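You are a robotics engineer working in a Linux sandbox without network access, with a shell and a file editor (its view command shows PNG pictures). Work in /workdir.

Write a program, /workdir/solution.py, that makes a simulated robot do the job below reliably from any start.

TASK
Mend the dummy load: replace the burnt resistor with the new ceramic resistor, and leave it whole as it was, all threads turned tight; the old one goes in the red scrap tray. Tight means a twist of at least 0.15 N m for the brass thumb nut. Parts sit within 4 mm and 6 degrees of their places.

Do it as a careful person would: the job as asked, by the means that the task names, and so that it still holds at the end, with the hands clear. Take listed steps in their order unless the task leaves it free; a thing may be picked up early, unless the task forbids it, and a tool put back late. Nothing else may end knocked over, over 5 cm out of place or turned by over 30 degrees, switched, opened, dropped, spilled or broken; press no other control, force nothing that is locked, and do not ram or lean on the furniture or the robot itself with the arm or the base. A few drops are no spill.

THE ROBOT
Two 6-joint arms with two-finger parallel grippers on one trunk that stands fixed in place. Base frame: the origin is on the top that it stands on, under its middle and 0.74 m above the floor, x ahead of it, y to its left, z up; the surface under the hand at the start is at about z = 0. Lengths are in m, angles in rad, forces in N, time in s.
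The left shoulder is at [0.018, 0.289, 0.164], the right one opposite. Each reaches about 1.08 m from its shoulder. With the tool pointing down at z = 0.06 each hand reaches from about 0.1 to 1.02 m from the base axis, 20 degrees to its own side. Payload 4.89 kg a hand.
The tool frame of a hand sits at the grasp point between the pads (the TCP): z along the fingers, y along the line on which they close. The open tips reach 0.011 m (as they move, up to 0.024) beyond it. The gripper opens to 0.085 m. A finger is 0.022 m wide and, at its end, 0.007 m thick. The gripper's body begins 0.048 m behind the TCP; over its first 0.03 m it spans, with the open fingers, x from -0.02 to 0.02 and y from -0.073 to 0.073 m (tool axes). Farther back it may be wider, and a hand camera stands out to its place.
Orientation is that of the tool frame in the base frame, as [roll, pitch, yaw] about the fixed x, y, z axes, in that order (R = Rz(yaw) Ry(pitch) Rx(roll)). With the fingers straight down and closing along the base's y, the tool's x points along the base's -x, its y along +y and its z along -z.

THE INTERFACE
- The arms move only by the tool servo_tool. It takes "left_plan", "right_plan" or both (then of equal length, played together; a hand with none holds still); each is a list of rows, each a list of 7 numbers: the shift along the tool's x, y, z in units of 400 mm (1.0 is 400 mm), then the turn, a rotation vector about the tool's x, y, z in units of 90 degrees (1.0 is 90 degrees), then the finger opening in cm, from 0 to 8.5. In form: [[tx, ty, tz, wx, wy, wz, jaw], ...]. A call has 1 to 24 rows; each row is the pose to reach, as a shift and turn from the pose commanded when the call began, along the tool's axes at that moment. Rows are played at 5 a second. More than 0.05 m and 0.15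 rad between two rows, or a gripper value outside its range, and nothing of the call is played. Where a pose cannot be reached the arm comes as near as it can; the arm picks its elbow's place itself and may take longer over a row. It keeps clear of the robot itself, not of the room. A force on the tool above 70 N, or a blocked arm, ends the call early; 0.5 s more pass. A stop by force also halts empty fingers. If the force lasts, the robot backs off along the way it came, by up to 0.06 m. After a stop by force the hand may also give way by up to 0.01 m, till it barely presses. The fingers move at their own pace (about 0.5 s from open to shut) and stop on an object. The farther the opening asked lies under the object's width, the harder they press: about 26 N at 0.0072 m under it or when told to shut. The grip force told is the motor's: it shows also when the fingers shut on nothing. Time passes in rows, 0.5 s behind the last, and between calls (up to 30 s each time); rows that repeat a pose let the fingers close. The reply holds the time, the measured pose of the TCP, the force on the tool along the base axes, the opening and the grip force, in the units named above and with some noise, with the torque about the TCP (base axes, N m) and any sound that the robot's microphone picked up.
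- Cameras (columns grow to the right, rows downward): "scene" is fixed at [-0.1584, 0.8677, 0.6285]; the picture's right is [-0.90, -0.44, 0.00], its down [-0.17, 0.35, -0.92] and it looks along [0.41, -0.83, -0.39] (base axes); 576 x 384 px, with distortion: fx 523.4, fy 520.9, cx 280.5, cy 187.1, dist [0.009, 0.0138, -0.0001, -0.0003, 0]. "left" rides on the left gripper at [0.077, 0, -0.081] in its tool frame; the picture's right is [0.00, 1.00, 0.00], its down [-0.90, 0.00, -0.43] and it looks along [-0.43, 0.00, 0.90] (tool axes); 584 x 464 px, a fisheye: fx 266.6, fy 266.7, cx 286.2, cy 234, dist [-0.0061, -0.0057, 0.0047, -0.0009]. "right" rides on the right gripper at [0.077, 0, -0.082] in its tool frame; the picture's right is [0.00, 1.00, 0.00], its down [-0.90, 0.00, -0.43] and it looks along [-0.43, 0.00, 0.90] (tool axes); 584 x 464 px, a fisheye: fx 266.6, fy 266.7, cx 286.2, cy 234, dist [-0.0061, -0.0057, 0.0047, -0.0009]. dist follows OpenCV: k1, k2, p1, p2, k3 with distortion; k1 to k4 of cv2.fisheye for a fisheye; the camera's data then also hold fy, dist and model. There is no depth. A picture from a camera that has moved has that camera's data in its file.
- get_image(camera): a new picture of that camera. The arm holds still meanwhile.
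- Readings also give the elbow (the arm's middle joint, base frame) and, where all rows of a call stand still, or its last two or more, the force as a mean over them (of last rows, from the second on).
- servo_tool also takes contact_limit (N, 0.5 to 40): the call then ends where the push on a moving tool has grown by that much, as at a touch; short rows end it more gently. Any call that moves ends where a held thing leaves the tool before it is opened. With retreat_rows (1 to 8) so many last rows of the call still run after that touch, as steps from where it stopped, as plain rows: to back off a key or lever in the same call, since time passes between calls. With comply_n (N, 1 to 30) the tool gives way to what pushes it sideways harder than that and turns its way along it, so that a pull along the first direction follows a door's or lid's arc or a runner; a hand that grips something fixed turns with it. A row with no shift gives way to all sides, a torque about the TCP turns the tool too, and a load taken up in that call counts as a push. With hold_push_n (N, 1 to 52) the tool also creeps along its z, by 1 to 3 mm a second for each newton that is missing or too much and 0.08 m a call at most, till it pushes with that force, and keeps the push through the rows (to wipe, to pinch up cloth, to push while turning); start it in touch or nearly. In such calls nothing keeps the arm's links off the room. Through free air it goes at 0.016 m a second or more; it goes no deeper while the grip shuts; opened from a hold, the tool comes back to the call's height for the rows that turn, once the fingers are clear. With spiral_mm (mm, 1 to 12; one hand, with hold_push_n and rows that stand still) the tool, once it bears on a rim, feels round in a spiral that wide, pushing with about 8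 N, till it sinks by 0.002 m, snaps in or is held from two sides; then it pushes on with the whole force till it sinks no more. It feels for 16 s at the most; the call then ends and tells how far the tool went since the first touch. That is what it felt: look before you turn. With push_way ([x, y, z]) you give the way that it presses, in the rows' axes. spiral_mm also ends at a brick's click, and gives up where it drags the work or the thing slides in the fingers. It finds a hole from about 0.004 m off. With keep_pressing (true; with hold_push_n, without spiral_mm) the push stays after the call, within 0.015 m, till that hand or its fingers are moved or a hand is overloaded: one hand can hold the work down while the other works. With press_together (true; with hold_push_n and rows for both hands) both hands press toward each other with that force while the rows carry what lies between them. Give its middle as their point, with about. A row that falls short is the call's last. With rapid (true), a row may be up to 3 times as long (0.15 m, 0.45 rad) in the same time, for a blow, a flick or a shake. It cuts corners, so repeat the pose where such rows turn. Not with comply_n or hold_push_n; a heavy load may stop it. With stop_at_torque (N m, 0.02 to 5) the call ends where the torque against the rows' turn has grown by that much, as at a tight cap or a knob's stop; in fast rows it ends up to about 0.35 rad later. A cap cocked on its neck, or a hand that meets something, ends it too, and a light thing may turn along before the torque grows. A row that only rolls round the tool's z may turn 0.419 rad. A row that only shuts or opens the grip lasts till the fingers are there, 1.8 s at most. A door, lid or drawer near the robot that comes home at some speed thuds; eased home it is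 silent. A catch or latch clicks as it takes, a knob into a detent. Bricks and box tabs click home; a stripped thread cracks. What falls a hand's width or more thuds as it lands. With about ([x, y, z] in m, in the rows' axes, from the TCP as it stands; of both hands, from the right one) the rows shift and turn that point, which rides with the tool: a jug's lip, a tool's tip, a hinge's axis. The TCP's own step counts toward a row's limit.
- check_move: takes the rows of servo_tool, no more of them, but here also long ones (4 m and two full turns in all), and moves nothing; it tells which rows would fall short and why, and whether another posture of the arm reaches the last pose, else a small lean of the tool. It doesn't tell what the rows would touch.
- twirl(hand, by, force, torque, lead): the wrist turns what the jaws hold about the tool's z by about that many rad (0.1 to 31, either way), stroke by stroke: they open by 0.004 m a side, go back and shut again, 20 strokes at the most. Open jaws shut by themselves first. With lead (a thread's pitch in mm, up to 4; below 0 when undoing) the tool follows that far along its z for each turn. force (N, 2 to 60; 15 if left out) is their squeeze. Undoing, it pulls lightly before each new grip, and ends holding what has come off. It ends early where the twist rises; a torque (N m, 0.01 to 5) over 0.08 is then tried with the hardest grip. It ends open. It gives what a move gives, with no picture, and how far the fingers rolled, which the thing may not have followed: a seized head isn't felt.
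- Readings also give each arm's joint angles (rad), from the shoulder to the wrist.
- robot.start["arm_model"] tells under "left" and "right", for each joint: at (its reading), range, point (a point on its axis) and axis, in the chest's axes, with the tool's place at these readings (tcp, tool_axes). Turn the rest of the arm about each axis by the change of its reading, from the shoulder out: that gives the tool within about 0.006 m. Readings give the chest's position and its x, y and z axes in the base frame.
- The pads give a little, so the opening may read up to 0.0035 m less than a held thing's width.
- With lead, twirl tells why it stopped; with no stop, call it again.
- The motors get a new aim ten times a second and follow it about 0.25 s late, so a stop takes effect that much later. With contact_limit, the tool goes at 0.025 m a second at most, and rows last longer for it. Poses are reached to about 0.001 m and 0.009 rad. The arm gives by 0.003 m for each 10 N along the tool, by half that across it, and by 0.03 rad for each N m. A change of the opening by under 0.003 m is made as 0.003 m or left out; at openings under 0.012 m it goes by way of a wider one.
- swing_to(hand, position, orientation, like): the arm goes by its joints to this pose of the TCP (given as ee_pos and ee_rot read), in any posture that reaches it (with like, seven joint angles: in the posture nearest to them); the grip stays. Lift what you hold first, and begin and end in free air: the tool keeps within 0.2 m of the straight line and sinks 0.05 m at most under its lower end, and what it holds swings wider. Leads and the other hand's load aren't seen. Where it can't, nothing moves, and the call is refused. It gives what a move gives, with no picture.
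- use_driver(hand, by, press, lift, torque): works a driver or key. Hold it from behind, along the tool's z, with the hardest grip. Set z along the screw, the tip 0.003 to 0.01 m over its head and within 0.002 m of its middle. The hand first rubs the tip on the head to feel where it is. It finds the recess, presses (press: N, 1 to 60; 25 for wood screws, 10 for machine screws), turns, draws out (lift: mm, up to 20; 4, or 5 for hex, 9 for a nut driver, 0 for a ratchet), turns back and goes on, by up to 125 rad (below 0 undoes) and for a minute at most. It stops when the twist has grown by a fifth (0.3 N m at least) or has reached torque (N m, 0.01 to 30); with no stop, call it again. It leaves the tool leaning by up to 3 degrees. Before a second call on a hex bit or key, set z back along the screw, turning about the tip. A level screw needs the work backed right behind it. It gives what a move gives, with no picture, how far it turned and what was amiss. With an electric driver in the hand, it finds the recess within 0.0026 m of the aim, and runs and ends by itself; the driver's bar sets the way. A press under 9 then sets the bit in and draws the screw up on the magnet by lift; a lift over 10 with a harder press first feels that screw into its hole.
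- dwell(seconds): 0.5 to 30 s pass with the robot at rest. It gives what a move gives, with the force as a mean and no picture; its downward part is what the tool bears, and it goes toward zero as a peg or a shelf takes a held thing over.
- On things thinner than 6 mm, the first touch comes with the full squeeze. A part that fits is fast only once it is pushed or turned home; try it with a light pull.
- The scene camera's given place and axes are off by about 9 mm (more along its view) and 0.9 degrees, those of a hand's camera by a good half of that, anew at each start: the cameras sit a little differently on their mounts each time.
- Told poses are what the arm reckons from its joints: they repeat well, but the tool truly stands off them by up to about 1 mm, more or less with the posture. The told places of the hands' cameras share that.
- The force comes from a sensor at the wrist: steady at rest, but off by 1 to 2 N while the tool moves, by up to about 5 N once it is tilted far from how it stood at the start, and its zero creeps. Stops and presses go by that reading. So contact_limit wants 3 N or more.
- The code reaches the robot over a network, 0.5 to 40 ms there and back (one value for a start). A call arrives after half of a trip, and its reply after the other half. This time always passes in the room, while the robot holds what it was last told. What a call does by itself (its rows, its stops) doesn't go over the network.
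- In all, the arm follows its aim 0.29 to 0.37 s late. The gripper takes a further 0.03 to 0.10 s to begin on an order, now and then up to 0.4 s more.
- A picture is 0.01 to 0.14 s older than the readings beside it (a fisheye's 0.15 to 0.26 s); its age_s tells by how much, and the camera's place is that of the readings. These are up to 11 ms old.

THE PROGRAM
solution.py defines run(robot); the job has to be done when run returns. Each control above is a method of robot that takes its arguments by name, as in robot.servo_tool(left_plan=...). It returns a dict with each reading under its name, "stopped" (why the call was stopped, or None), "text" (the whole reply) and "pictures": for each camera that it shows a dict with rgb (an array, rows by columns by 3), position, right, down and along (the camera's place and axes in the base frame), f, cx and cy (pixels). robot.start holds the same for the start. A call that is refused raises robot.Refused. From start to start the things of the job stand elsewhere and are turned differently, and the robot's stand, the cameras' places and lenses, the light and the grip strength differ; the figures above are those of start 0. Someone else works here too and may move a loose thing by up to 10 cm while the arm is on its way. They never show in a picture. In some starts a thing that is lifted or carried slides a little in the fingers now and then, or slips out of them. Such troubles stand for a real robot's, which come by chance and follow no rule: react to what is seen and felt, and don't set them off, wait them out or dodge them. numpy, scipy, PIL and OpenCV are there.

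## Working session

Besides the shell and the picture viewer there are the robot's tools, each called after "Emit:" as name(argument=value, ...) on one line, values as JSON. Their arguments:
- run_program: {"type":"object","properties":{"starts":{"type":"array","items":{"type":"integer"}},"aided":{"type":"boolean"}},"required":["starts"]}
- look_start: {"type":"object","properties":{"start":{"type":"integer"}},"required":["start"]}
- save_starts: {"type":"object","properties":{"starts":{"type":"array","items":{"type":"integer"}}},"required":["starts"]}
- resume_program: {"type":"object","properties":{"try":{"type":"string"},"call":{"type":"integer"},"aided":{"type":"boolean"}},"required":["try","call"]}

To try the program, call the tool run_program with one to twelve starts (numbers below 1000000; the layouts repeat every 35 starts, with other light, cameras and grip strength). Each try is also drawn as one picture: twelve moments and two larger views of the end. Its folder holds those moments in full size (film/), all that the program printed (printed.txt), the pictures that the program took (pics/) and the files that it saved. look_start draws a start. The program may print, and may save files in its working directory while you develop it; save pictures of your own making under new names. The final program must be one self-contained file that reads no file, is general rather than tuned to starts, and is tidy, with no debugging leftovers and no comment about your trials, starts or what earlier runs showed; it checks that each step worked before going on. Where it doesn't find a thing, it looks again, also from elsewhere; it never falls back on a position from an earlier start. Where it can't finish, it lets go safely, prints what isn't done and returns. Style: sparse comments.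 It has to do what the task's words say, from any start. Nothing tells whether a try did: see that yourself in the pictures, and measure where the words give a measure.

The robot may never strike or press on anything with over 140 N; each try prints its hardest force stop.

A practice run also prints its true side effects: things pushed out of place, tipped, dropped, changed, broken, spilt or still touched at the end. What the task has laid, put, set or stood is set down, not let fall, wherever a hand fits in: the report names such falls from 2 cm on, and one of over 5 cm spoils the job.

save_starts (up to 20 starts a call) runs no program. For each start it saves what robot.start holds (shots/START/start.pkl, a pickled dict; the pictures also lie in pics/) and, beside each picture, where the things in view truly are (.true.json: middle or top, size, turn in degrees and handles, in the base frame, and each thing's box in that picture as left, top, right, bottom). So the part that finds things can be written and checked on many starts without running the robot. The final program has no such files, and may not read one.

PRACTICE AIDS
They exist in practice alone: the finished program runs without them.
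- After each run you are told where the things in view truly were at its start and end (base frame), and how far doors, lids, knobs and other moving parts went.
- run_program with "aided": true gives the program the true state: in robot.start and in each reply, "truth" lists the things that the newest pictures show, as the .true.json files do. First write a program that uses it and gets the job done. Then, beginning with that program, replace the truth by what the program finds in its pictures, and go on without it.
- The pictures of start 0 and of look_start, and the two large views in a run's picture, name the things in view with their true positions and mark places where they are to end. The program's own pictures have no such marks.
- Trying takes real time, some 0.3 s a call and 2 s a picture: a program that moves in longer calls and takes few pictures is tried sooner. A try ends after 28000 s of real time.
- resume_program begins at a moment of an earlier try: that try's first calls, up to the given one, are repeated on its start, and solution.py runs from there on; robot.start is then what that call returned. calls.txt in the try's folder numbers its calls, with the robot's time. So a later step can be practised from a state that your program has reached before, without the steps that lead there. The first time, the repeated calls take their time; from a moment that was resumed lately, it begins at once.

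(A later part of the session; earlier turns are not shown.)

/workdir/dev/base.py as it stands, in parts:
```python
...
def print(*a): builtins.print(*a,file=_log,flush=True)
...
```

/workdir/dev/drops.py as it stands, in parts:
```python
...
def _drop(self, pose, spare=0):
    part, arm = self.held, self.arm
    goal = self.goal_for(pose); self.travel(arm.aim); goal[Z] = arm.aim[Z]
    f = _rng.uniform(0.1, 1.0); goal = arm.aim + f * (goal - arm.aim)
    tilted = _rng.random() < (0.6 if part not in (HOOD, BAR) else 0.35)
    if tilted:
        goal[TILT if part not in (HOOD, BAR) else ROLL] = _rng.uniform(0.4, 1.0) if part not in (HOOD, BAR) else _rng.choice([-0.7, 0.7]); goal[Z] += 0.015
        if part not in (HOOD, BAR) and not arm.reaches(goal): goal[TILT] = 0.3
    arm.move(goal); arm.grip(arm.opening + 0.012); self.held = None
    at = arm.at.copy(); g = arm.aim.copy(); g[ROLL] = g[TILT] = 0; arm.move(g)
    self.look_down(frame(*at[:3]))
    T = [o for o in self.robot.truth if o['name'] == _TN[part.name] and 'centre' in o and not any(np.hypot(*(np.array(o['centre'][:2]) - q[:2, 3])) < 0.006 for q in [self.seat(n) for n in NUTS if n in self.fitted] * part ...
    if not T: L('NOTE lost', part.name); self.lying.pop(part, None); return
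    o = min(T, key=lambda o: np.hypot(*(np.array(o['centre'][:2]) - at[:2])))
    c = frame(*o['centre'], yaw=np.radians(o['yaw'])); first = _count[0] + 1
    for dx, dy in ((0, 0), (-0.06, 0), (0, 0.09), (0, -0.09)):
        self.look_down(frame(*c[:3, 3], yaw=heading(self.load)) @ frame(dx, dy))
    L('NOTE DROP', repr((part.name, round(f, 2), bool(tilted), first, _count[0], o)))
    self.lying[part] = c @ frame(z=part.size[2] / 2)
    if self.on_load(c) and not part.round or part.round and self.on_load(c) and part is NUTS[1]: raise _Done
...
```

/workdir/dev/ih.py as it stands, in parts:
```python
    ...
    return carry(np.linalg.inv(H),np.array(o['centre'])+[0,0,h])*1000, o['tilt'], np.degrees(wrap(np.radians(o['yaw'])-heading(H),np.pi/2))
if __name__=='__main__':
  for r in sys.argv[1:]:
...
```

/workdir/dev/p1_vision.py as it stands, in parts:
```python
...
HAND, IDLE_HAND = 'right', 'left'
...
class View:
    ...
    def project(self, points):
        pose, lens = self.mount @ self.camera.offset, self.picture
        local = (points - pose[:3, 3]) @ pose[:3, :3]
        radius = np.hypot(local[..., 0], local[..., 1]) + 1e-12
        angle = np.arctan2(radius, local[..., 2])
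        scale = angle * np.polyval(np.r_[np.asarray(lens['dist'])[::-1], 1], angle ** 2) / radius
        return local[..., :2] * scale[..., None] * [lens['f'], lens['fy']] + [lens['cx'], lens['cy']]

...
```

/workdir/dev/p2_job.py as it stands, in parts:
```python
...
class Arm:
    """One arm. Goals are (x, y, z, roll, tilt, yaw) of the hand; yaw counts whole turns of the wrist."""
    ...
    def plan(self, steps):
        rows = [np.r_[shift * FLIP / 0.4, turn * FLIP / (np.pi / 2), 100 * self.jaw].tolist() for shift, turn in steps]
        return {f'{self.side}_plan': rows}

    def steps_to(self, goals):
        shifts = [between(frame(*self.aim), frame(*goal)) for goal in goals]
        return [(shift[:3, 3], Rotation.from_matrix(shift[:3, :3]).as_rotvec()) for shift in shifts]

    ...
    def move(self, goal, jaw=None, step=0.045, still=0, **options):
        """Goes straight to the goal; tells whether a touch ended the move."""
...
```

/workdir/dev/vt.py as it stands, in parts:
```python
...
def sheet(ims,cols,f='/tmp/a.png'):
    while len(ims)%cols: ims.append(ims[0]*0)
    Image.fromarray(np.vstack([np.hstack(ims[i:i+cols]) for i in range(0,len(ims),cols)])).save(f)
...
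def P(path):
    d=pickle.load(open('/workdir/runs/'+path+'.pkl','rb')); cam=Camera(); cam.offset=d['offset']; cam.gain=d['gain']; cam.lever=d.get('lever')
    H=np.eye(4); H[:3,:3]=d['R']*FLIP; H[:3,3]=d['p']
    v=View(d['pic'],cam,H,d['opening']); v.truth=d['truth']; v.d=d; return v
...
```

Emit:
run_program(starts=[2,3,4,5,6,7,8,10,11,12,13,15], aided=true)

```text
start 2: the program ran to its end; ended at 310 s after 222 calls; force stops 0; side effects: none; picture: runs/024_start2/film.png
truly, at the start (base frame, m): ceramic resistor middle [0.405, -0.079, 0.019], turned 82.0 degrees; grey vented hood middle [0.28, 0.08, 0.057], turned -90.0 degrees; brass thumb nut middle [0.28, 0.144, 0.079], turned -90.0 degrees; brass thumb nut middle [0.28, 0.016, 0.079], turned -90.0 degrees; red scrap tray top [0.205, -0.135, 0.014], turned -90.0 degrees; dummy load leaflet middle [0.542, 0.099, 0.133], turned -89.0 degrees; finned heat sink middle [0.28, 0.071, 0.049], turned -90.0 degrees
truly, at the end (base frame, m): ceramic resistor middle [0.279, 0.118, 0.051], turned -90.0 degrees; ceramic resistor middle [0.279, 0.08, 0.051], turned -90.0 degrees; ceramic resistor middle [0.405, -0.079, 0.019], turned 82.0 degrees; grey vented hood middle [0.27, 0.08, 0.069], turned -90.0 degrees; brass thumb nut middle [0.267, 0.357, 0.022], turned 108.0 degrees; brass thumb nut middle [0.27, -0.064, 0.017], turned 3.0 degrees; burnt resistor middle [0.279, 0.042, 0.051], turned -90.0 degrees; red scrap tray top [0.205, -0.135, 0.014], turned -90.0 degrees; finned heat sink middle [0.279, 0.071, 0.049], turned -90.0 degrees; green job board middle [0.27, 0.08, 0.012], turned -90.0 degrees; dummy load leaflet middle [0.542, 0.099, 0.133], turned -89.0 degrees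; red scrap tray middle [0.205, -0.135, 0.022], turned -90.0 degrees; duster middle [0.252, 0.551, 0.018], its own corners [[0.182, 0.526, 0.001], [0.13, 0.578, 0.007], [0.4, 0.556, 0.001], [0.278, 0.436, 0.001]], 28% lying open
CRASH                                                                                            ^^^^^^^^^^^
<run_path>._Done

start 3: the program ran to its end; ended at 343 s after 253 calls; force stops 0; side effects: none; picture: runs/024_start3/film.png
truly, at the start (base frame, m): ceramic resistor middle [0.367, 0.007, 0.019], turned 66.0 degrees; grey vented hood middle [0.28, 0.08, 0.057], turned -90.0 degrees; brass thumb nut middle [0.28, 0.144, 0.079], turned -90.0 degrees; brass thumb nut middle [0.28, 0.016, 0.079], turned -90.0 degrees; red scrap tray top [0.205, -0.135, 0.014], turned -90.0 degrees; dummy load leaflet middle [0.529, 0.11, 0.133], turned -90.0 degrees; duster middle [0.252, 0.551, 0.018], its own corners [[0.182, 0.526, 0.001], [0.13, 0.578, 0.007], [0.4, 0.556, 0.001], [0.278, 0.436, 0.001]], 28% lying open; finned heat sink middle [0.28, 0.071, 0.049], turned -90.0 degrees; red scrap tray middle [0.205, -0.135, 0.022], turned -90.0 degrees; green job board middle [0.27, 0.08, 0.012], turned -90.0 degrees
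truly, at the end (base frame, m): ceramic resistor middle [0.28, 0.118, 0.051], turned -90.0 degrees; ceramic resistor middle [0.28, 0.08, 0.051], turned -90.0 degrees; ceramic resistor middle [0.367, 0.007, 0.019], turned 66.0 degrees; orange clamp bar middle [0.283, 0.093, 0.064], turned -100.0 degrees; grey vented hood middle [0.163, 0.125, 0.025], turned -90.0 degrees; brass thumb nut middle [0.214, 0.071, 0.017], turned -172.0 degrees; brass thumb nut middle [0.184, -0.039, 0.017], turned -67.0 degrees; burnt resistor middle [0.28, 0.042, 0.051], turned -90.0 degrees; dummy load leaflet middle [0.529, 0.11, 0.133], turned -90.0 degrees; finned heat sink middle [0.279, 0.071, 0.049], turned -90.0 degrees; green job board middle [0.27, 0.08, 0.012], turned -90.0 degrees; red scrap tray middle [0.205, -0.135, 0.022], turned -90.0 degrees; duster middle [0.252, 0.551, 0.018], its own corners [[0.182, 0.526, 0.001], [0.13, 0.578, 0.007], [0.4, 0.556, 0.001], [0.278, 0.436, 0.001]], 28% lying open
CRASH                                                                                            ^^^^^^^^^^^
<run_path>._Done

start 4: the program ran to its end; ended at 350 s after 287 calls; force stops 0; side effects: load burnt was dropped, not set down; picture: runs/024_start4/film.png
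truly, at the start (base frame, m): ceramic resistor middle [0.349, -0.011, 0.019], turned 50.0 degrees; grey vented hood middle [0.33, 0.13, 0.057], turned -90.0 degrees; brass thumb nut middle [0.33, 0.194, 0.079], turned -90.0 degrees; brass thumb nut middle [0.33, 0.066, 0.079], turned -90.0 degrees; red scrap tray top [0.255, -0.085, 0.014], turned -90.0 degrees; dummy load leaflet middle [0.595, 0.154, 0.133], turned -91.0 degrees; finned heat sink middle [0.33, 0.121, 0.049], turned -90.0 degrees; duster middle [0.302, 0.601, 0.018], its own corners [[0.232, 0.576, 0.001], [0.18, 0.628, 0.007], [0.45, 0.606, 0.001], [0.328, 0.486, 0.001]], 28% lying open; red scrap tray middle [0.255, -0.085, 0.022], turned -90.0 degrees; green job board middle [0.32, 0.13, 0.012], turned -90.0 degrees
truly, at the end (base frame, m): ceramic resistor middle [0.33, 0.168, 0.051], turned -90.0 degrees; ceramic resistor middle [0.33, 0.13, 0.051], turned -90.0 degrees; ceramic resistor middle [0.349, -0.011, 0.019], turned 50.0 degrees; orange clamp bar middle [0.41, 0.13, 0.015], turned -86.0 degrees; grey vented hood middle [0.206, 0.134, 0.025], turned -91.0 degrees; brass thumb nut middle [0.102, 0.676, 0.012], turned 111.0 degrees; brass thumb nut middle [0.278, -0.03, 0.024], turned 145.0 degrees; burnt resistor middle [0.289, 0.03, 0.019], turned 91.0 degrees; red scrap tray top [0.255, -0.087, 0.014], turned -91.0 degrees; finned heat sink middle [0.329, 0.121, 0.049], turned -90.0 degrees; green job board middle [0.32, 0.13, 0.012], turned -90.0 degrees; dummy load leaflet middle [0.595, 0.154, 0.133], turned -91.0 degrees; red scrap tray middle [0.255, -0.087, 0.022], turned -91.0 degrees
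CRASH                                                                                            ^^^^^^^^^^^
<run_path>._Done

start 5: the program ran to its end; ended at 331 s after 258 calls; force stops 0; side effects: none; picture: runs/024_start5/film.png
truly, at the start (base frame, m): ceramic resistor middle [0.383, -0.025, 0.019], turned 76.0 degrees; grey vented hood middle [0.28, 0.08, 0.057], turned -90.0 degrees; brass thumb nut middle [0.28, 0.144, 0.079], turned -90.0 degrees; brass thumb nut middle [0.28, 0.016, 0.079], turned -90.0 degrees; red scrap tray top [0.205, -0.135, 0.014], turned -90.0 degrees; dummy load leaflet middle [0.54, 0.121, 0.133], turned -87.0 degrees; finned heat sink middle [0.28, 0.071, 0.049], turned -90.0 degrees; green job board middle [0.27, 0.08, 0.012], turned -90.0 degrees; red scrap tray middle [0.205, -0.135, 0.022], turned -90.0 degrees
truly, at the end (base frame, m): ceramic resistor middle [0.28, 0.118, 0.051], turned -90.0 degrees; ceramic resistor middle [0.28, 0.08, 0.051], turned -90.0 degrees; ceramic resistor middle [0.383, -0.025, 0.019], turned 76.0 degrees; orange clamp bar middle [0.313, 0.079, 0.047], turned -90.0 degrees; grey vented hood middle [0.125, 0.086, 0.024], turned -92.0 degrees; brass thumb nut middle [0.31, 0.33, 0.022], turned 68.0 degrees; brass thumb nut middle [0.16, -0.088, 0.017], turned 8.0 degrees; burnt resistor middle [0.28, 0.042, 0.051], turned -90.0 degrees; red scrap tray top [0.205, -0.14, 0.014], turned -86.0 degrees; dummy load leaflet middle [0.54, 0.121, 0.133], turned -87.0 degrees; finned heat sink middle [0.279, 0.071, 0.049], turned -90.0 degrees; green job board middle [0.27, 0.08, 0.012], turned -90.0 degrees; red scrap tray middle [0.205, -0.14, 0.022], turned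 -86.0 degrees; duster middle [0.252, 0.551, 0.018], its own corners [[0.182, 0.526, 0.001], [0.13, 0.578, 0.007], [0.4, 0.556, 0.001], [0.278, 0.436, 0.001]], 28% lying open
CRASH                                                                                            ^^^^^^^^^^^
<run_path>._Done

start 6: the program ran to its end; ended at 303 s after 213 calls; force stops 0; side effects: none; picture: runs/024_start6/film.png
truly, at the start (base frame, m): ceramic resistor middle [0.365, 0.253, 0.019], turned 133.0 degrees; grey vented hood middle [0.33, 0.13, 0.057], turned -90.0 degrees; brass thumb nut middle [0.33, 0.194, 0.079], turned -90.0 degrees; brass thumb nut middle [0.33, 0.066, 0.079], turned -90.0 degrees; red scrap tray top [0.255, -0.085, 0.014], turned -90.0 degrees; dummy load leaflet middle [0.582, 0.099, 0.133], turned -91.0 degrees; duster middle [0.302, 0.601, 0.018], its own corners [[0.232, 0.576, 0.001], [0.18, 0.628, 0.007], [0.45, 0.606, 0.001], [0.328, 0.486, 0.001]], 28% lying open; finned heat sink middle [0.33, 0.121, 0.049], turned -90.0 degrees; red scrap tray middle [0.255, -0.085, 0.022], turned -90.0 degrees
truly, at the end (base frame, m): ceramic resistor middle [0.33, 0.168, 0.051], turned -90.0 degrees; ceramic resistor middle [0.33, 0.13, 0.051], turned -90.0 degrees; ceramic resistor middle [0.365, 0.253, 0.019], turned 133.0 degrees; grey vented hood middle [0.316, 0.131, 0.068], turned -90.0 degrees; brass thumb nut middle [0.247, 0.253, 0.017], turned -68.0 degrees; brass thumb nut middle [0.272, -0.031, 0.017], turned 103.0 degrees; burnt resistor middle [0.33, 0.092, 0.051], turned -90.0 degrees; red scrap tray top [0.255, -0.086, 0.014], turned -90.0 degrees; finned heat sink middle [0.329, 0.121, 0.049],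 turned -90.0 degrees; green job board middle [0.32, 0.13, 0.012], turned -90.0 degrees; dummy load leaflet middle [0.582, 0.099, 0.133], turned -91.0 degrees; red scrap tray middle [0.255, -0.086, 0.022], turned -90.0 degrees; duster middle [0.302, 0.601, 0.018], its own corners [[0.232, 0.576, 0.001], [0.18, 0.628, 0.007], [0.45, 0.606, 0.001], [0.328, 0.486, 0.001]], 28% lying open
CRASH                                                                                            ^^^^^^^^^^^
<run_path>._Done

start 7: the program ran to its end; ended at 422 s after 347 calls; force stops 0; side effects: load burnt was dropped, not set down; picture: runs/024_start7/film.png
truly, at the start (base frame, m): ceramic resistor middle [0.426, -0.1, 0.019], turned -155.0 degrees; grey vented hood middle [0.33, 0.03, 0.057], turned -90.0 degrees; brass thumb nut middle [0.33, 0.094, 0.079], turned -90.0 degrees; brass thumb nut middle [0.33, -0.034, 0.079], turned -90.0 degrees; red scrap tray top [0.255, -0.185, 0.014], turned -90.0 degrees; dummy load leaflet middle [0.589, 0.073, 0.133], turned -92.0 degrees; finned heat sink middle [0.329, 0.021, 0.049], turned -90.0 degrees; green job board middle [0.32, 0.03, 0.012], turned -90.0 degrees
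truly, at the end (base frame, m): ceramic resistor middle [0.33, 0.067, 0.051], turned -90.0 degrees; ceramic resistor middle [0.33, 0.029, 0.051], turned -90.0 degrees; ceramic resistor middle [0.367, -0.022, 0.05], turned 177.0 degrees; orange clamp bar middle [0.391, 0.03, 0.015], turned -90.0 degrees; grey vented hood middle [0.234, 0.144, 0.025], turned -90.0 degrees; brass thumb nut middle [0.234, 0.023, 0.017], turned -41.0 degrees; brass thumb nut middle [0.352, -0.068, 0.019], turned 0.0 degrees; burnt resistor middle [0.304, -0.16, 0.019], turned -176.0 degrees; red scrap tray top [0.255, -0.185, 0.014], turned -90.0 degrees; dummy load leaflet middle [0.589, 0.073, 0.133], turned -92.0 degrees; finned heat sink middle [0.33, 0.021, 0.049], turned -90.0 degrees; green job board middle [0.32, 0.03, 0.012], turned -90.0 degrees; red scrap tray middle [0.255, -0.185, 0.022], turned -90.0 degrees
Trying again: out of reach.
CRASH                                                                                            ^^^^^^^^^^^
<run_path>._Done

start 8: the program ran to its end; ended at 324 s after 254 calls; force stops 0; side effects: none; picture: runs/024_start8/film.png
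truly, at the start (base frame, m): ceramic resistor middle [0.42, 0.148, 0.019], turned -95.0 degrees; grey vented hood middle [0.33, 0.13, 0.057], turned -90.0 degrees; brass thumb nut middle [0.33, 0.194, 0.079], turned -90.0 degrees; brass thumb nut middle [0.33, 0.066, 0.079], turned -90.0 degrees; red scrap tray top [0.255, -0.085, 0.014], turned -90.0 degrees; dummy load leaflet middle [0.586, 0.115, 0.133], turned -88.0 degrees; duster middle [0.302, 0.601, 0.018], its own corners [[0.232, 0.576, 0.001], [0.18, 0.628, 0.007], [0.45, 0.607, 0.001], [0.328, 0.486, 0.001]], 28% lying open; finned heat sink middle [0.329, 0.121, 0.049], turned -90.0 degrees; red scrap tray middle [0.255, -0.085, 0.022], turned -90.0 degrees; green job board middle [0.32, 0.13, 0.012], turned -90.0 degrees
truly, at the end (base frame, m): ceramic resistor middle [0.33, 0.168, 0.051], turned -90.0 degrees; ceramic resistor middle [0.33, 0.13, 0.051], turned -90.0 degrees; ceramic resistor middle [0.42, 0.148, 0.019], turned -95.0 degrees; orange clamp bar middle [0.361, 0.072, 0.048], turned -90.0 degrees; grey vented hood middle [0.246, 0.135, 0.025], turned -88.0 degrees; brass thumb nut middle [0.417, 0.196, 0.022], turned 139.0 degrees; brass thumb nut middle [0.376, -0.006, 0.017], turned -5.0 degrees; burnt resistor middle [0.33, 0.092, 0.051], turned -90.0 degrees; red scrap tray top [0.255, -0.085, 0.014], turned -90.0 degrees; dummy load leaflet middle [0.586, 0.115, 0.133], turned -88.0 degrees; finned heat sink middle [0.329, 0.121, 0.049], turned -90.0 degrees; green job board middle [0.32, 0.13, 0.012], turned -90.0 degrees; red scrap tray middle [0.255, -0.085, 0.022], turned -90.0 degrees
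CRASH                                                                                            ^^^^^^^^^^^
<run_path>._Done

start 10: the program ran to its end; ended at 399 s after 330 calls; force stops 0; side effects: none; picture: runs/024_start10/film.png
truly, at the start (base frame, m): ceramic resistor middle [0.398, -0.048, 0.019], turned -43.0 degrees; grey vented hood middle [0.38, 0.13, 0.057], turned -90.0 degrees; brass thumb nut middle [0.38, 0.194, 0.079], turned -90.0 degrees; brass thumb nut middle [0.38, 0.066, 0.079], turned -90.0 degrees; red scrap tray top [0.305, -0.085, 0.014], turned -90.0 degrees; dummy load leaflet middle [0.634, 0.209, 0.133], turned -88.0 degrees; duster middle [0.352, 0.601, 0.018], its own corners [[0.282, 0.576, 0.001], [0.23, 0.628, 0.007], [0.5, 0.606, 0.001], [0.378, 0.486, 0.001]], 28% lying open; red scrap tray middle [0.305, -0.085, 0.022], turned -90.0 degrees; finned heat sink middle [0.38, 0.121, 0.049], turned -90.0 degrees
truly, at the end (base frame, m): ceramic resistor middle [0.38, 0.168, 0.051], turned -90.0 degrees; ceramic resistor middle [0.38, 0.13, 0.051], turned -90.0 degrees; ceramic resistor middle [0.389, 0.018, 0.019], turned -62.0 degrees; orange clamp bar middle [0.439, 0.112, 0.015], turned -90.0 degrees; grey vented hood middle [0.223, 0.135, 0.023], turned -89.0 degrees; brass thumb nut middle [0.451, 0.21, 0.022], turned -68.0 degrees; brass thumb nut middle [0.35, -0.033, 0.022], turned -109.0 degrees; burnt resistor middle [0.333, -0.01, 0.019], turned -64.0 degrees; red scrap tray top [0.305, -0.086, 0.014], turned -91.0 degrees; finned heat sink middle [0.379, 0.121, 0.049], turned -90.0 degrees; green job board middle [0.37, 0.13, 0.012], turned -90.0 degrees; dummy load leaflet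 middle [0.634, 0.209, 0.133], turned -88.0 degrees; red scrap tray middle [0.305, -0.086, 0.022], turned -91.0 degrees

start 11: the program ran to its end; ended at 398 s after 327 calls; force stops 0; side effects: load burnt was dropped, not set down; picture: runs/024_start11/film.png
truly, at the start (base frame, m): ceramic resistor middle [0.483, -0.036, 0.019], turned 115.0 degrees; grey vented hood middle [0.38, 0.13, 0.057], turned -90.0 degrees; brass thumb nut middle [0.38, 0.194, 0.079], turned -90.0 degrees; brass thumb nut middle [0.38, 0.066, 0.079], turned -90.0 degrees; red scrap tray top [0.305, -0.085, 0.014], turned -90.0 degrees; dummy load leaflet middle [0.643, 0.166, 0.133], turned -90.0 degrees; finned heat sink middle [0.38, 0.121, 0.049], turned -90.0 degrees; green job board middle [0.37, 0.13, 0.012], turned -90.0 degrees; red scrap tray middle [0.305, -0.085, 0.022], turned -90.0 degrees
truly, at the end (base frame, m): ceramic resistor middle [0.38, 0.168, 0.051], turned -90.0 degrees; ceramic resistor middle [0.38, 0.13, 0.051], turned -90.0 degrees; ceramic resistor middle [0.418, -0.017, 0.018], turned 41.0 degrees; orange clamp bar middle [0.445, 0.129, 0.015], turned -90.0 degrees; grey vented hood middle [0.286, 0.127, 0.025], turned -87.0 degrees; brass thumb nut middle [0.423, 0.544, 0.014], turned 93.0 degrees; brass thumb nut middle [0.412, -0.038, 0.022], turned 31.0 degrees; burnt resistor middle [0.36, -0.031, 0.019], turned -105.0 degrees; red scrap tray top [0.305, -0.085, 0.014], turned -90.0 degrees; dummy load leaflet middle [0.643, 0.166, 0.133], turned -90.0 degrees; finned heat sink middle [0.379, 0.121, 0.049], turned -90.0 degrees; green job board middle [0.37, 0.13, 0.012], turned -90.0 degrees; red scrap tray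 middle [0.305, -0.085, 0.022], turned -90.0 degrees

start 12: the program ran to its end; ended at 417 s after 336 calls; force stops 0; side effects: dummy load leaflet is still touched; load burnt was dropped, not set down; picture: runs/024_start12/film.png
truly, at the start (base frame, m): ceramic resistor middle [0.445, -0.018, 0.019], turned 8.0 degrees; grey vented hood middle [0.33, 0.08, 0.057], turned -90.0 degrees; brass thumb nut middle [0.33, 0.144, 0.079], turned -90.0 degrees; brass thumb nut middle [0.33, 0.016, 0.079], turned -90.0 degrees; red scrap tray top [0.255, -0.135, 0.014], turned -90.0 degrees; dummy load leaflet middle [0.586, 0.109, 0.133], turned -93.0 degrees; finned heat sink middle [0.33, 0.071, 0.049], turned -90.0 degrees; green job board middle [0.32, 0.08, 0.012], turned -90.0 degrees; red scrap tray middle [0.255, -0.135, 0.022], turned -90.0 degrees
truly, at the end (base frame, m): ceramic resistor middle [0.33, 0.117, 0.051], turned -90.0 degrees; ceramic resistor middle [0.33, 0.079, 0.051], turned -90.0 degrees; ceramic resistor middle [0.427, -0.01, 0.018], turned 2.0 degrees; orange clamp bar middle [0.423, 0.095, 0.015], turned -90.0 degrees; grey vented hood middle [0.195, 0.084, 0.025], turned -88.0 degrees; brass thumb nut middle [0.234, 0.213, 0.017], turned -78.0 degrees; brass thumb nut middle [0.186, -0.098, 0.022], turned -141.0 degrees; burnt resistor middle [0.301, -0.083, 0.018], turned -153.0 degrees; red scrap tray top [0.255, -0.135, 0.014], turned -90.0 degrees; dummy load leaflet middle [0.587, 0.109, 0.133], turned -93.0 degrees; finned heat sink middle [0.329, 0.071, 0.049], turned -90.0 degrees; green job board middle [0.32, 0.08, 0.012], turned -90.0 degrees; red scrap tray middle [0.255, -0.135, 0.022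], turned -90.0 degrees

start 13: the program ran to its end; ended at 392 s after 329 calls; force stops 0; side effects: load burnt was dropped, not set down; picture: runs/024_start13/film.png
truly, at the start (base frame, m): ceramic resistor middle [0.384, -0.103, 0.019], turned 131.0 degrees; grey vented hood middle [0.28, 0.08, 0.057], turned -90.0 degrees; brass thumb nut middle [0.28, 0.144, 0.079], turned -90.0 degrees; brass thumb nut middle [0.28, 0.016, 0.079], turned -90.0 degrees; red scrap tray top [0.205, -0.135, 0.014], turned -90.0 degrees; dummy load leaflet middle [0.533, 0.091, 0.133], turned -92.0 degrees; finned heat sink middle [0.28, 0.071, 0.049], turned -90.0 degrees; green job board middle [0.27, 0.08, 0.012], turned -90.0 degrees; red scrap tray middle [0.205, -0.135, 0.022], turned -90.0 degrees
truly, at the end (base frame, m): ceramic resistor middle [0.28, 0.118, 0.051], turned -90.0 degrees; ceramic resistor middle [0.28, 0.08, 0.051], turned -90.0 degrees; ceramic resistor middle [0.355, -0.081, 0.018], turned -85.0 degrees; orange clamp bar middle [0.371, 0.079, 0.015], turned -90.0 degrees; grey vented hood middle [0.138, 0.082, 0.025], turned -89.0 degrees; brass thumb nut middle [0.205, 0.195, 0.017], turned 2.0 degrees; brass thumb nut middle [0.18, -0.042, 0.017], turned -93.0 degrees; burnt resistor middle [0.228, -0.052, 0.018], turned -149.0 degrees; red scrap tray top [0.205, -0.135, 0.014], turned -90.0 degrees; dummy load leaflet middle [0.533, 0.091, 0.133], turned -92.0 degrees; finned heat sink middle [0.279, 0.071, 0.049], turned -90.0 degrees; green job board middle [0.27, 0.08, 0.012], turned -90.0 degrees; red scrap tray middle [0.205, -0.135, 0.022], turned -90.0 degrees

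start 15: the program ran to its end; ended at 450 s after 377 calls; force stops 0; side effects: none; picture: runs/024_start15/film.png
truly, at the start (base frame, m): ceramic resistor middle [0.421, -0.019, 0.019], turned -133.0 degrees; grey vented hood middle [0.33, 0.03, 0.057], turned -90.0 degrees; brass thumb nut middle [0.33, 0.094, 0.079], turned -90.0 degrees; brass thumb nut middle [0.33, -0.034, 0.079], turned -90.0 degrees; red scrap tray top [0.255, -0.185, 0.014], turned -90.0 degrees; dummy load leaflet middle [0.586, 0.009, 0.133], turned -93.0 degrees; red scrap tray middle [0.255, -0.185, 0.022], turned -90.0 degrees; finned heat sink middle [0.33, 0.021, 0.049], turned -90.0 degrees; green job board middle [0.32, 0.03, 0.012], turned -90.0 degrees
truly, at the end (base frame, m): ceramic resistor middle [0.329, 0.068, 0.051], turned -90.0 degrees; ceramic resistor middle [0.329, 0.03, 0.051], turned -91.0 degrees; ceramic resistor middle [0.36, -0.094, 0.019], turned -121.0 degrees; orange clamp bar middle [0.407, 0.079, 0.018], turned -99.0 degrees; grey vented hood middle [0.25, 0.036, 0.025], turned -89.0 degrees; brass thumb nut middle [0.386, 0.141, 0.017], turned 111.0 degrees; brass thumb nut middle [0.269, -0.109, 0.017], turned 11.0 degrees; burnt resistor middle [0.278, 0.052, 0.049], turned 161.0 degrees; red scrap tray top [0.255, -0.185, 0.014], turned -90.0 degrees; dummy load leaflet middle [0.586, 0.009, 0.133], turned -93.0 degrees; finned heat sink middle [0.329, 0.021, 0.049], turned -90.0 degrees; green job board middle [0.32, 0.03, 0.012], turned -90.0 degrees; red scrap tray middle [0.255, -0.185, 0.022], turned -90.0 degrees
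```

```bash
cd /workdir/dev
cat > ds.py <<'E'
from vt import *
import glob,ast,re
D=[]
for f in sorted(glob.glob('/workdir/runs/024_start*/log.txt')):
    for l in open(f):
        if l.startswith('NOTE DROP'):
            name,fr,tilted,a,b,o=ast.literal_eval(l[10:l.index(') t=')+1])
            D.append(dict(run=f.split('/')[3],name=name,f=fr,tilted=tilted,pics=[f"{f.split('/')[3]}/p{k:03d}" for k in range(a,b+1)],o=o))
def crop(v,c,half,size=150):
    px=v.project(np.array(c)); d=np.linalg.norm(v.eye-c); z=size/(2*half/d*266)
    M=np.array([[z,0,size/2-z*px[0]],[0,z,size/2-z*px[1]]]); return cv2.warpAffine(np.clip(v.rgb*1.25,0,255).astype(np.uint8),M,(size,size),flags=cv2.INTER_CUBIC)
def label(im,t): cv2.putText(im,t,(2,11),0,0.4,(255,255,0),1,cv2.LINE_AA); return im
if __name__=='__main__':
    import sys
    ims=[]
    for i,d in enumerate(D):
        if re.search(sys.argv[1],d['name']) and d['pics']:
            o=d['o']; half=0.03 if 'nut' in d['name'] else 0.04 if 'resis' in d['name'] else 0.11
            for k in map(int,sys.argv[2]):
                ims.append(label(crop(P(d['pics'][min(k,len(d['pics'])-1)]),o['centre'],half,int(sys.argv[4])),f"{i} {'T' if d['tilted'] else ''} t{o['tilt']} z{o['centre'][2]*1000:.0f}"))
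    sheet(ims,int(sys.argv[3]))
E
python ds.py nut 02 8 140
```

```text
Traceback (most recent call last):
  File "/workdir/dev/ds.py", line 7, in <module>
    name,fr,tilted,a,b,o=ast.literal_eval(l[10:l.index(') t=')+1])
                                               ~~~~~~~^^^^^^^^
ValueError: substring not found
```

View /tmp/a.png

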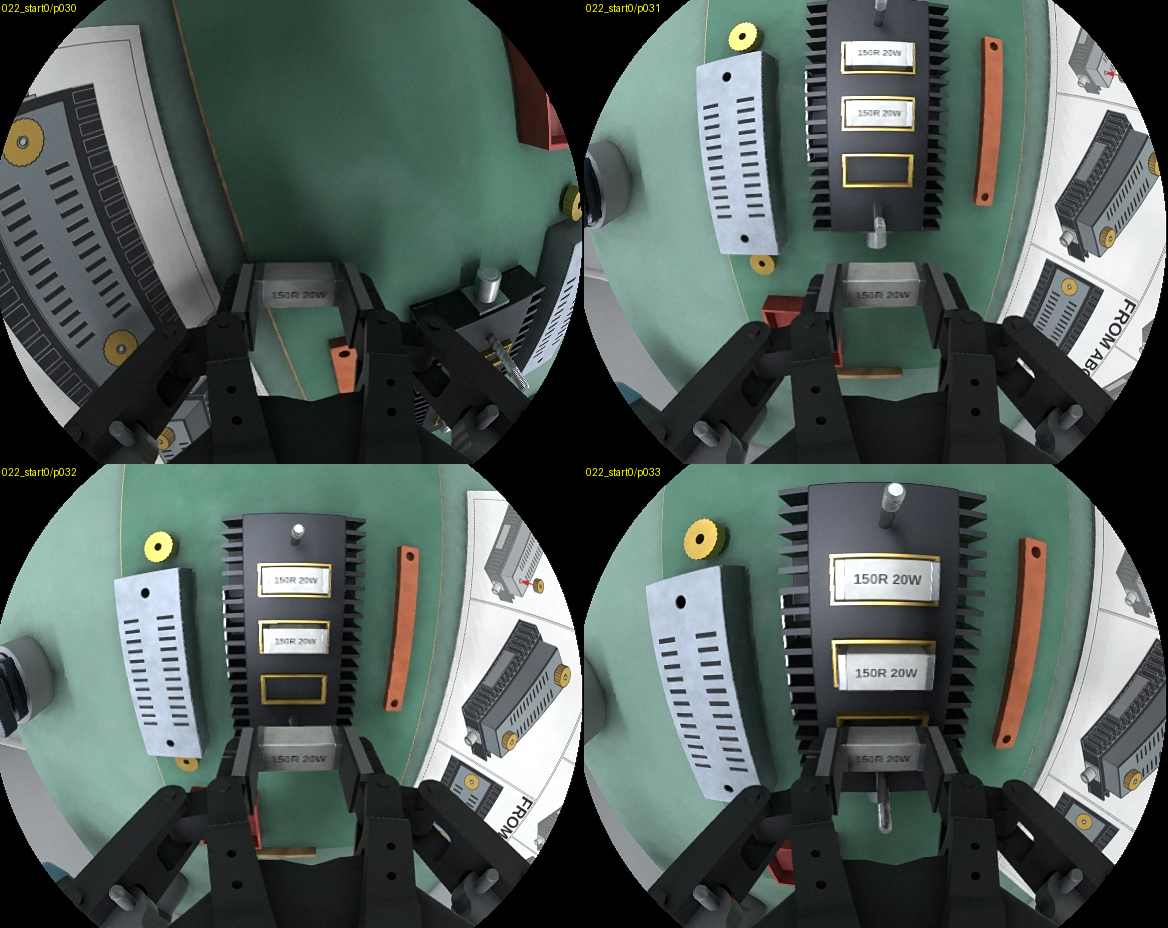

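```bash
cd /workdir/dev && sed -i "s/l\[10:l.index(') t=')+1\]/l[10:]/" ds.py && python ds.py nut 02 8 140; grep -h "NOTE lost" ../runs/024*/log.txt
```

```text
(no output)
```

View /tmp/a.png

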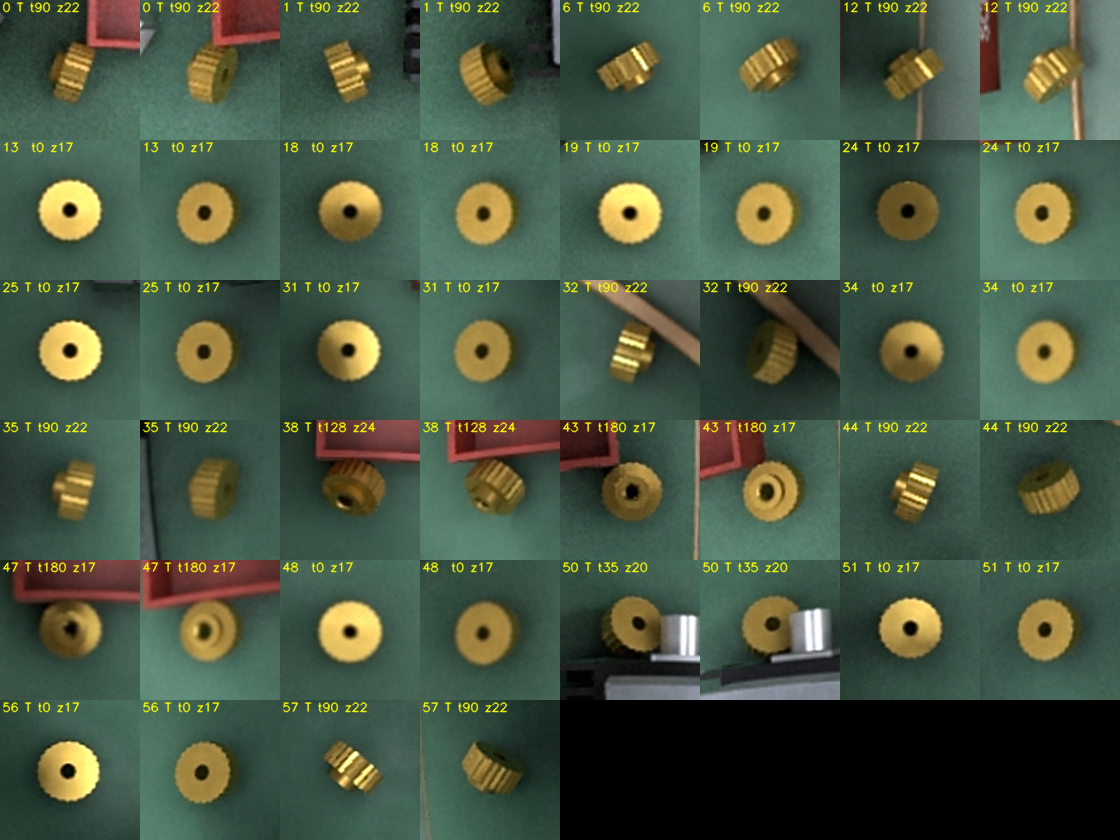

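```bash
cd /workdir/dev && python ds.py "hood|bar" 2 6 190; cp /tmp/a.png /tmp/b.png; python ds.py "resis" 023 9 125
```

```text
(no output)
```

View /tmp/b.png

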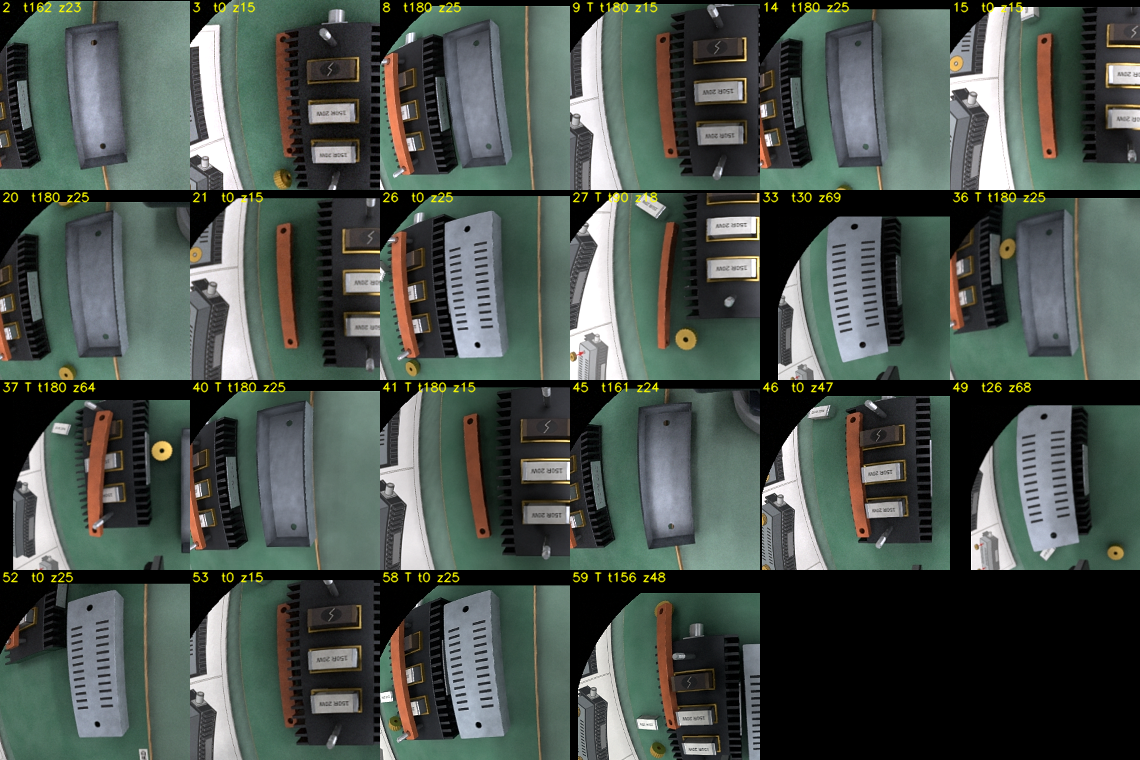

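View /tmp/a.png

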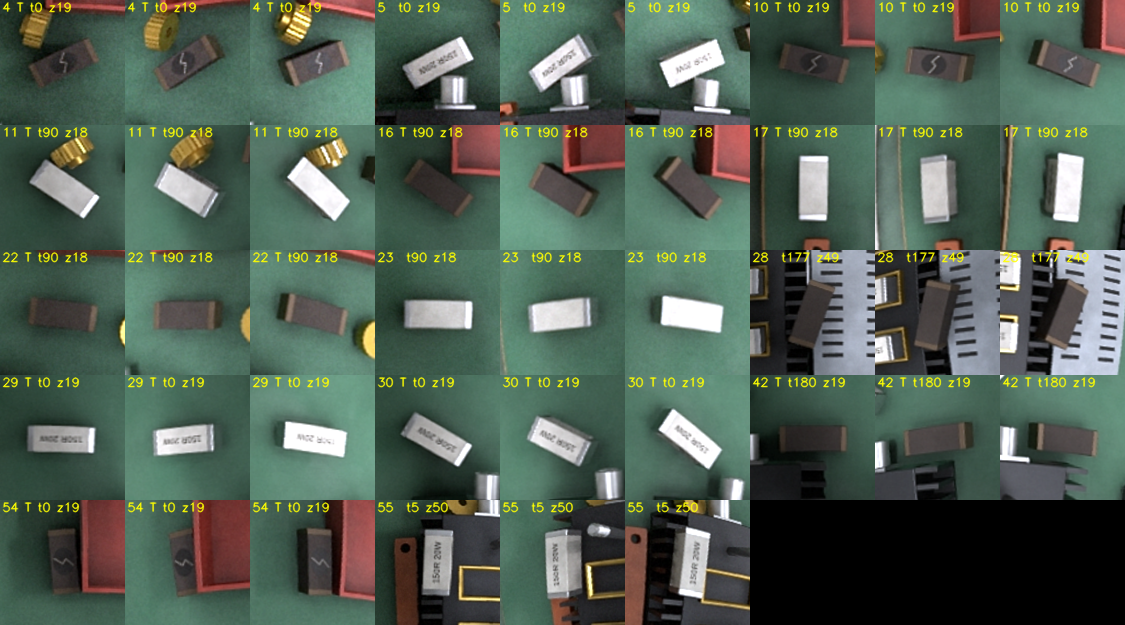

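```bash
cd /workdir
cat dev/p1_vision.py dev/p2_job.py > solution.py; cat >> solution.py <<'E'
def run(robot):
    arm = Arm(robot, HAND)
    f = open('log.txt', 'w'); why = {}
    arm.move((0.37, 0.1, 0.2, 0, 0, 1.57))
    def ok(goal):
        r = robot.check_move(**arm.plan(arm.steps_to([goal])))['text']
        if 'fall short' in r: why[len(why)] = (np.round(goal, 2), r[:260]); return 'x'
        return '.'
    for yaw, z, tilt in ((1.57, 0.04, 0), (1.57, 0.135, 0), (0.0, 0.135, 0), (1.57, 0.03, 1.05), (-1.5, 0.03, 1.05), (0, 0.03, 1.05), (3.1, 0.03, 1.05)):
        print('yaw', yaw, 'z', z, 'tilt', tilt, file=f)
        for x in (0.13, 0.18, 0.23, 0.28, 0.33, 0.38, 0.45):
            print(x, ''.join(ok(np.array([x, y, z, 0, tilt, yaw])) for y in (-0.3, -0.2, -0.1, 0, 0.1, 0.2, 0.25, 0.3, 0.35, 0.4, 0.45, 0.5)), file=f, flush=True)
    for k in why: print('WHY', *why[k], file=f)
E
```

```text
(no output)
```

Emit:
resume_program(try="024_start2", call=4, aided=true)

```text
start 2: the program ran to its end; ended at 24 s after 589 calls; force stops 0; side effects: none; picture: runs/025_start2/film.png
truly, at the start (base frame, m): ceramic resistor middle [0.405, -0.079, 0.019], turned 82.0 degrees; grey vented hood middle [0.28, 0.08, 0.057], turned -90.0 degrees; brass thumb nut middle [0.28, 0.144, 0.079], turned -90.0 degrees; brass thumb nut middle [0.28, 0.016, 0.079], turned -90.0 degrees; red scrap tray top [0.205, -0.135, 0.014], turned -90.0 degrees; dummy load leaflet middle [0.542, 0.099, 0.133], turned -89.0 degrees; finned heat sink middle [0.28, 0.071, 0.049], turned -90.0 degrees
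truly, at the end (base frame, m): ceramic resistor middle [0.405, -0.079, 0.019], turned 82.0 degrees; grey vented hood middle [0.28, 0.08, 0.057], turned -90.0 degrees; brass thumb nut middle [0.28, 0.144, 0.079], turned -90.0 degrees; brass thumb nut middle [0.28, 0.016, 0.079], turned -90.0 degrees; red scrap tray top [0.205, -0.135, 0.014], turned -90.0 degrees; finned heat sink middle [0.28, 0.071, 0.049], turned -90.0 degrees; dummy load leaflet middle [0.542, 0.099, 0.133], turned -89.0 degrees; green job board middle [0.27, 0.08, 0.012], turned -90.0 degrees; red scrap tray middle [0.205, -0.135, 0.022], turned -90.0 degrees
```

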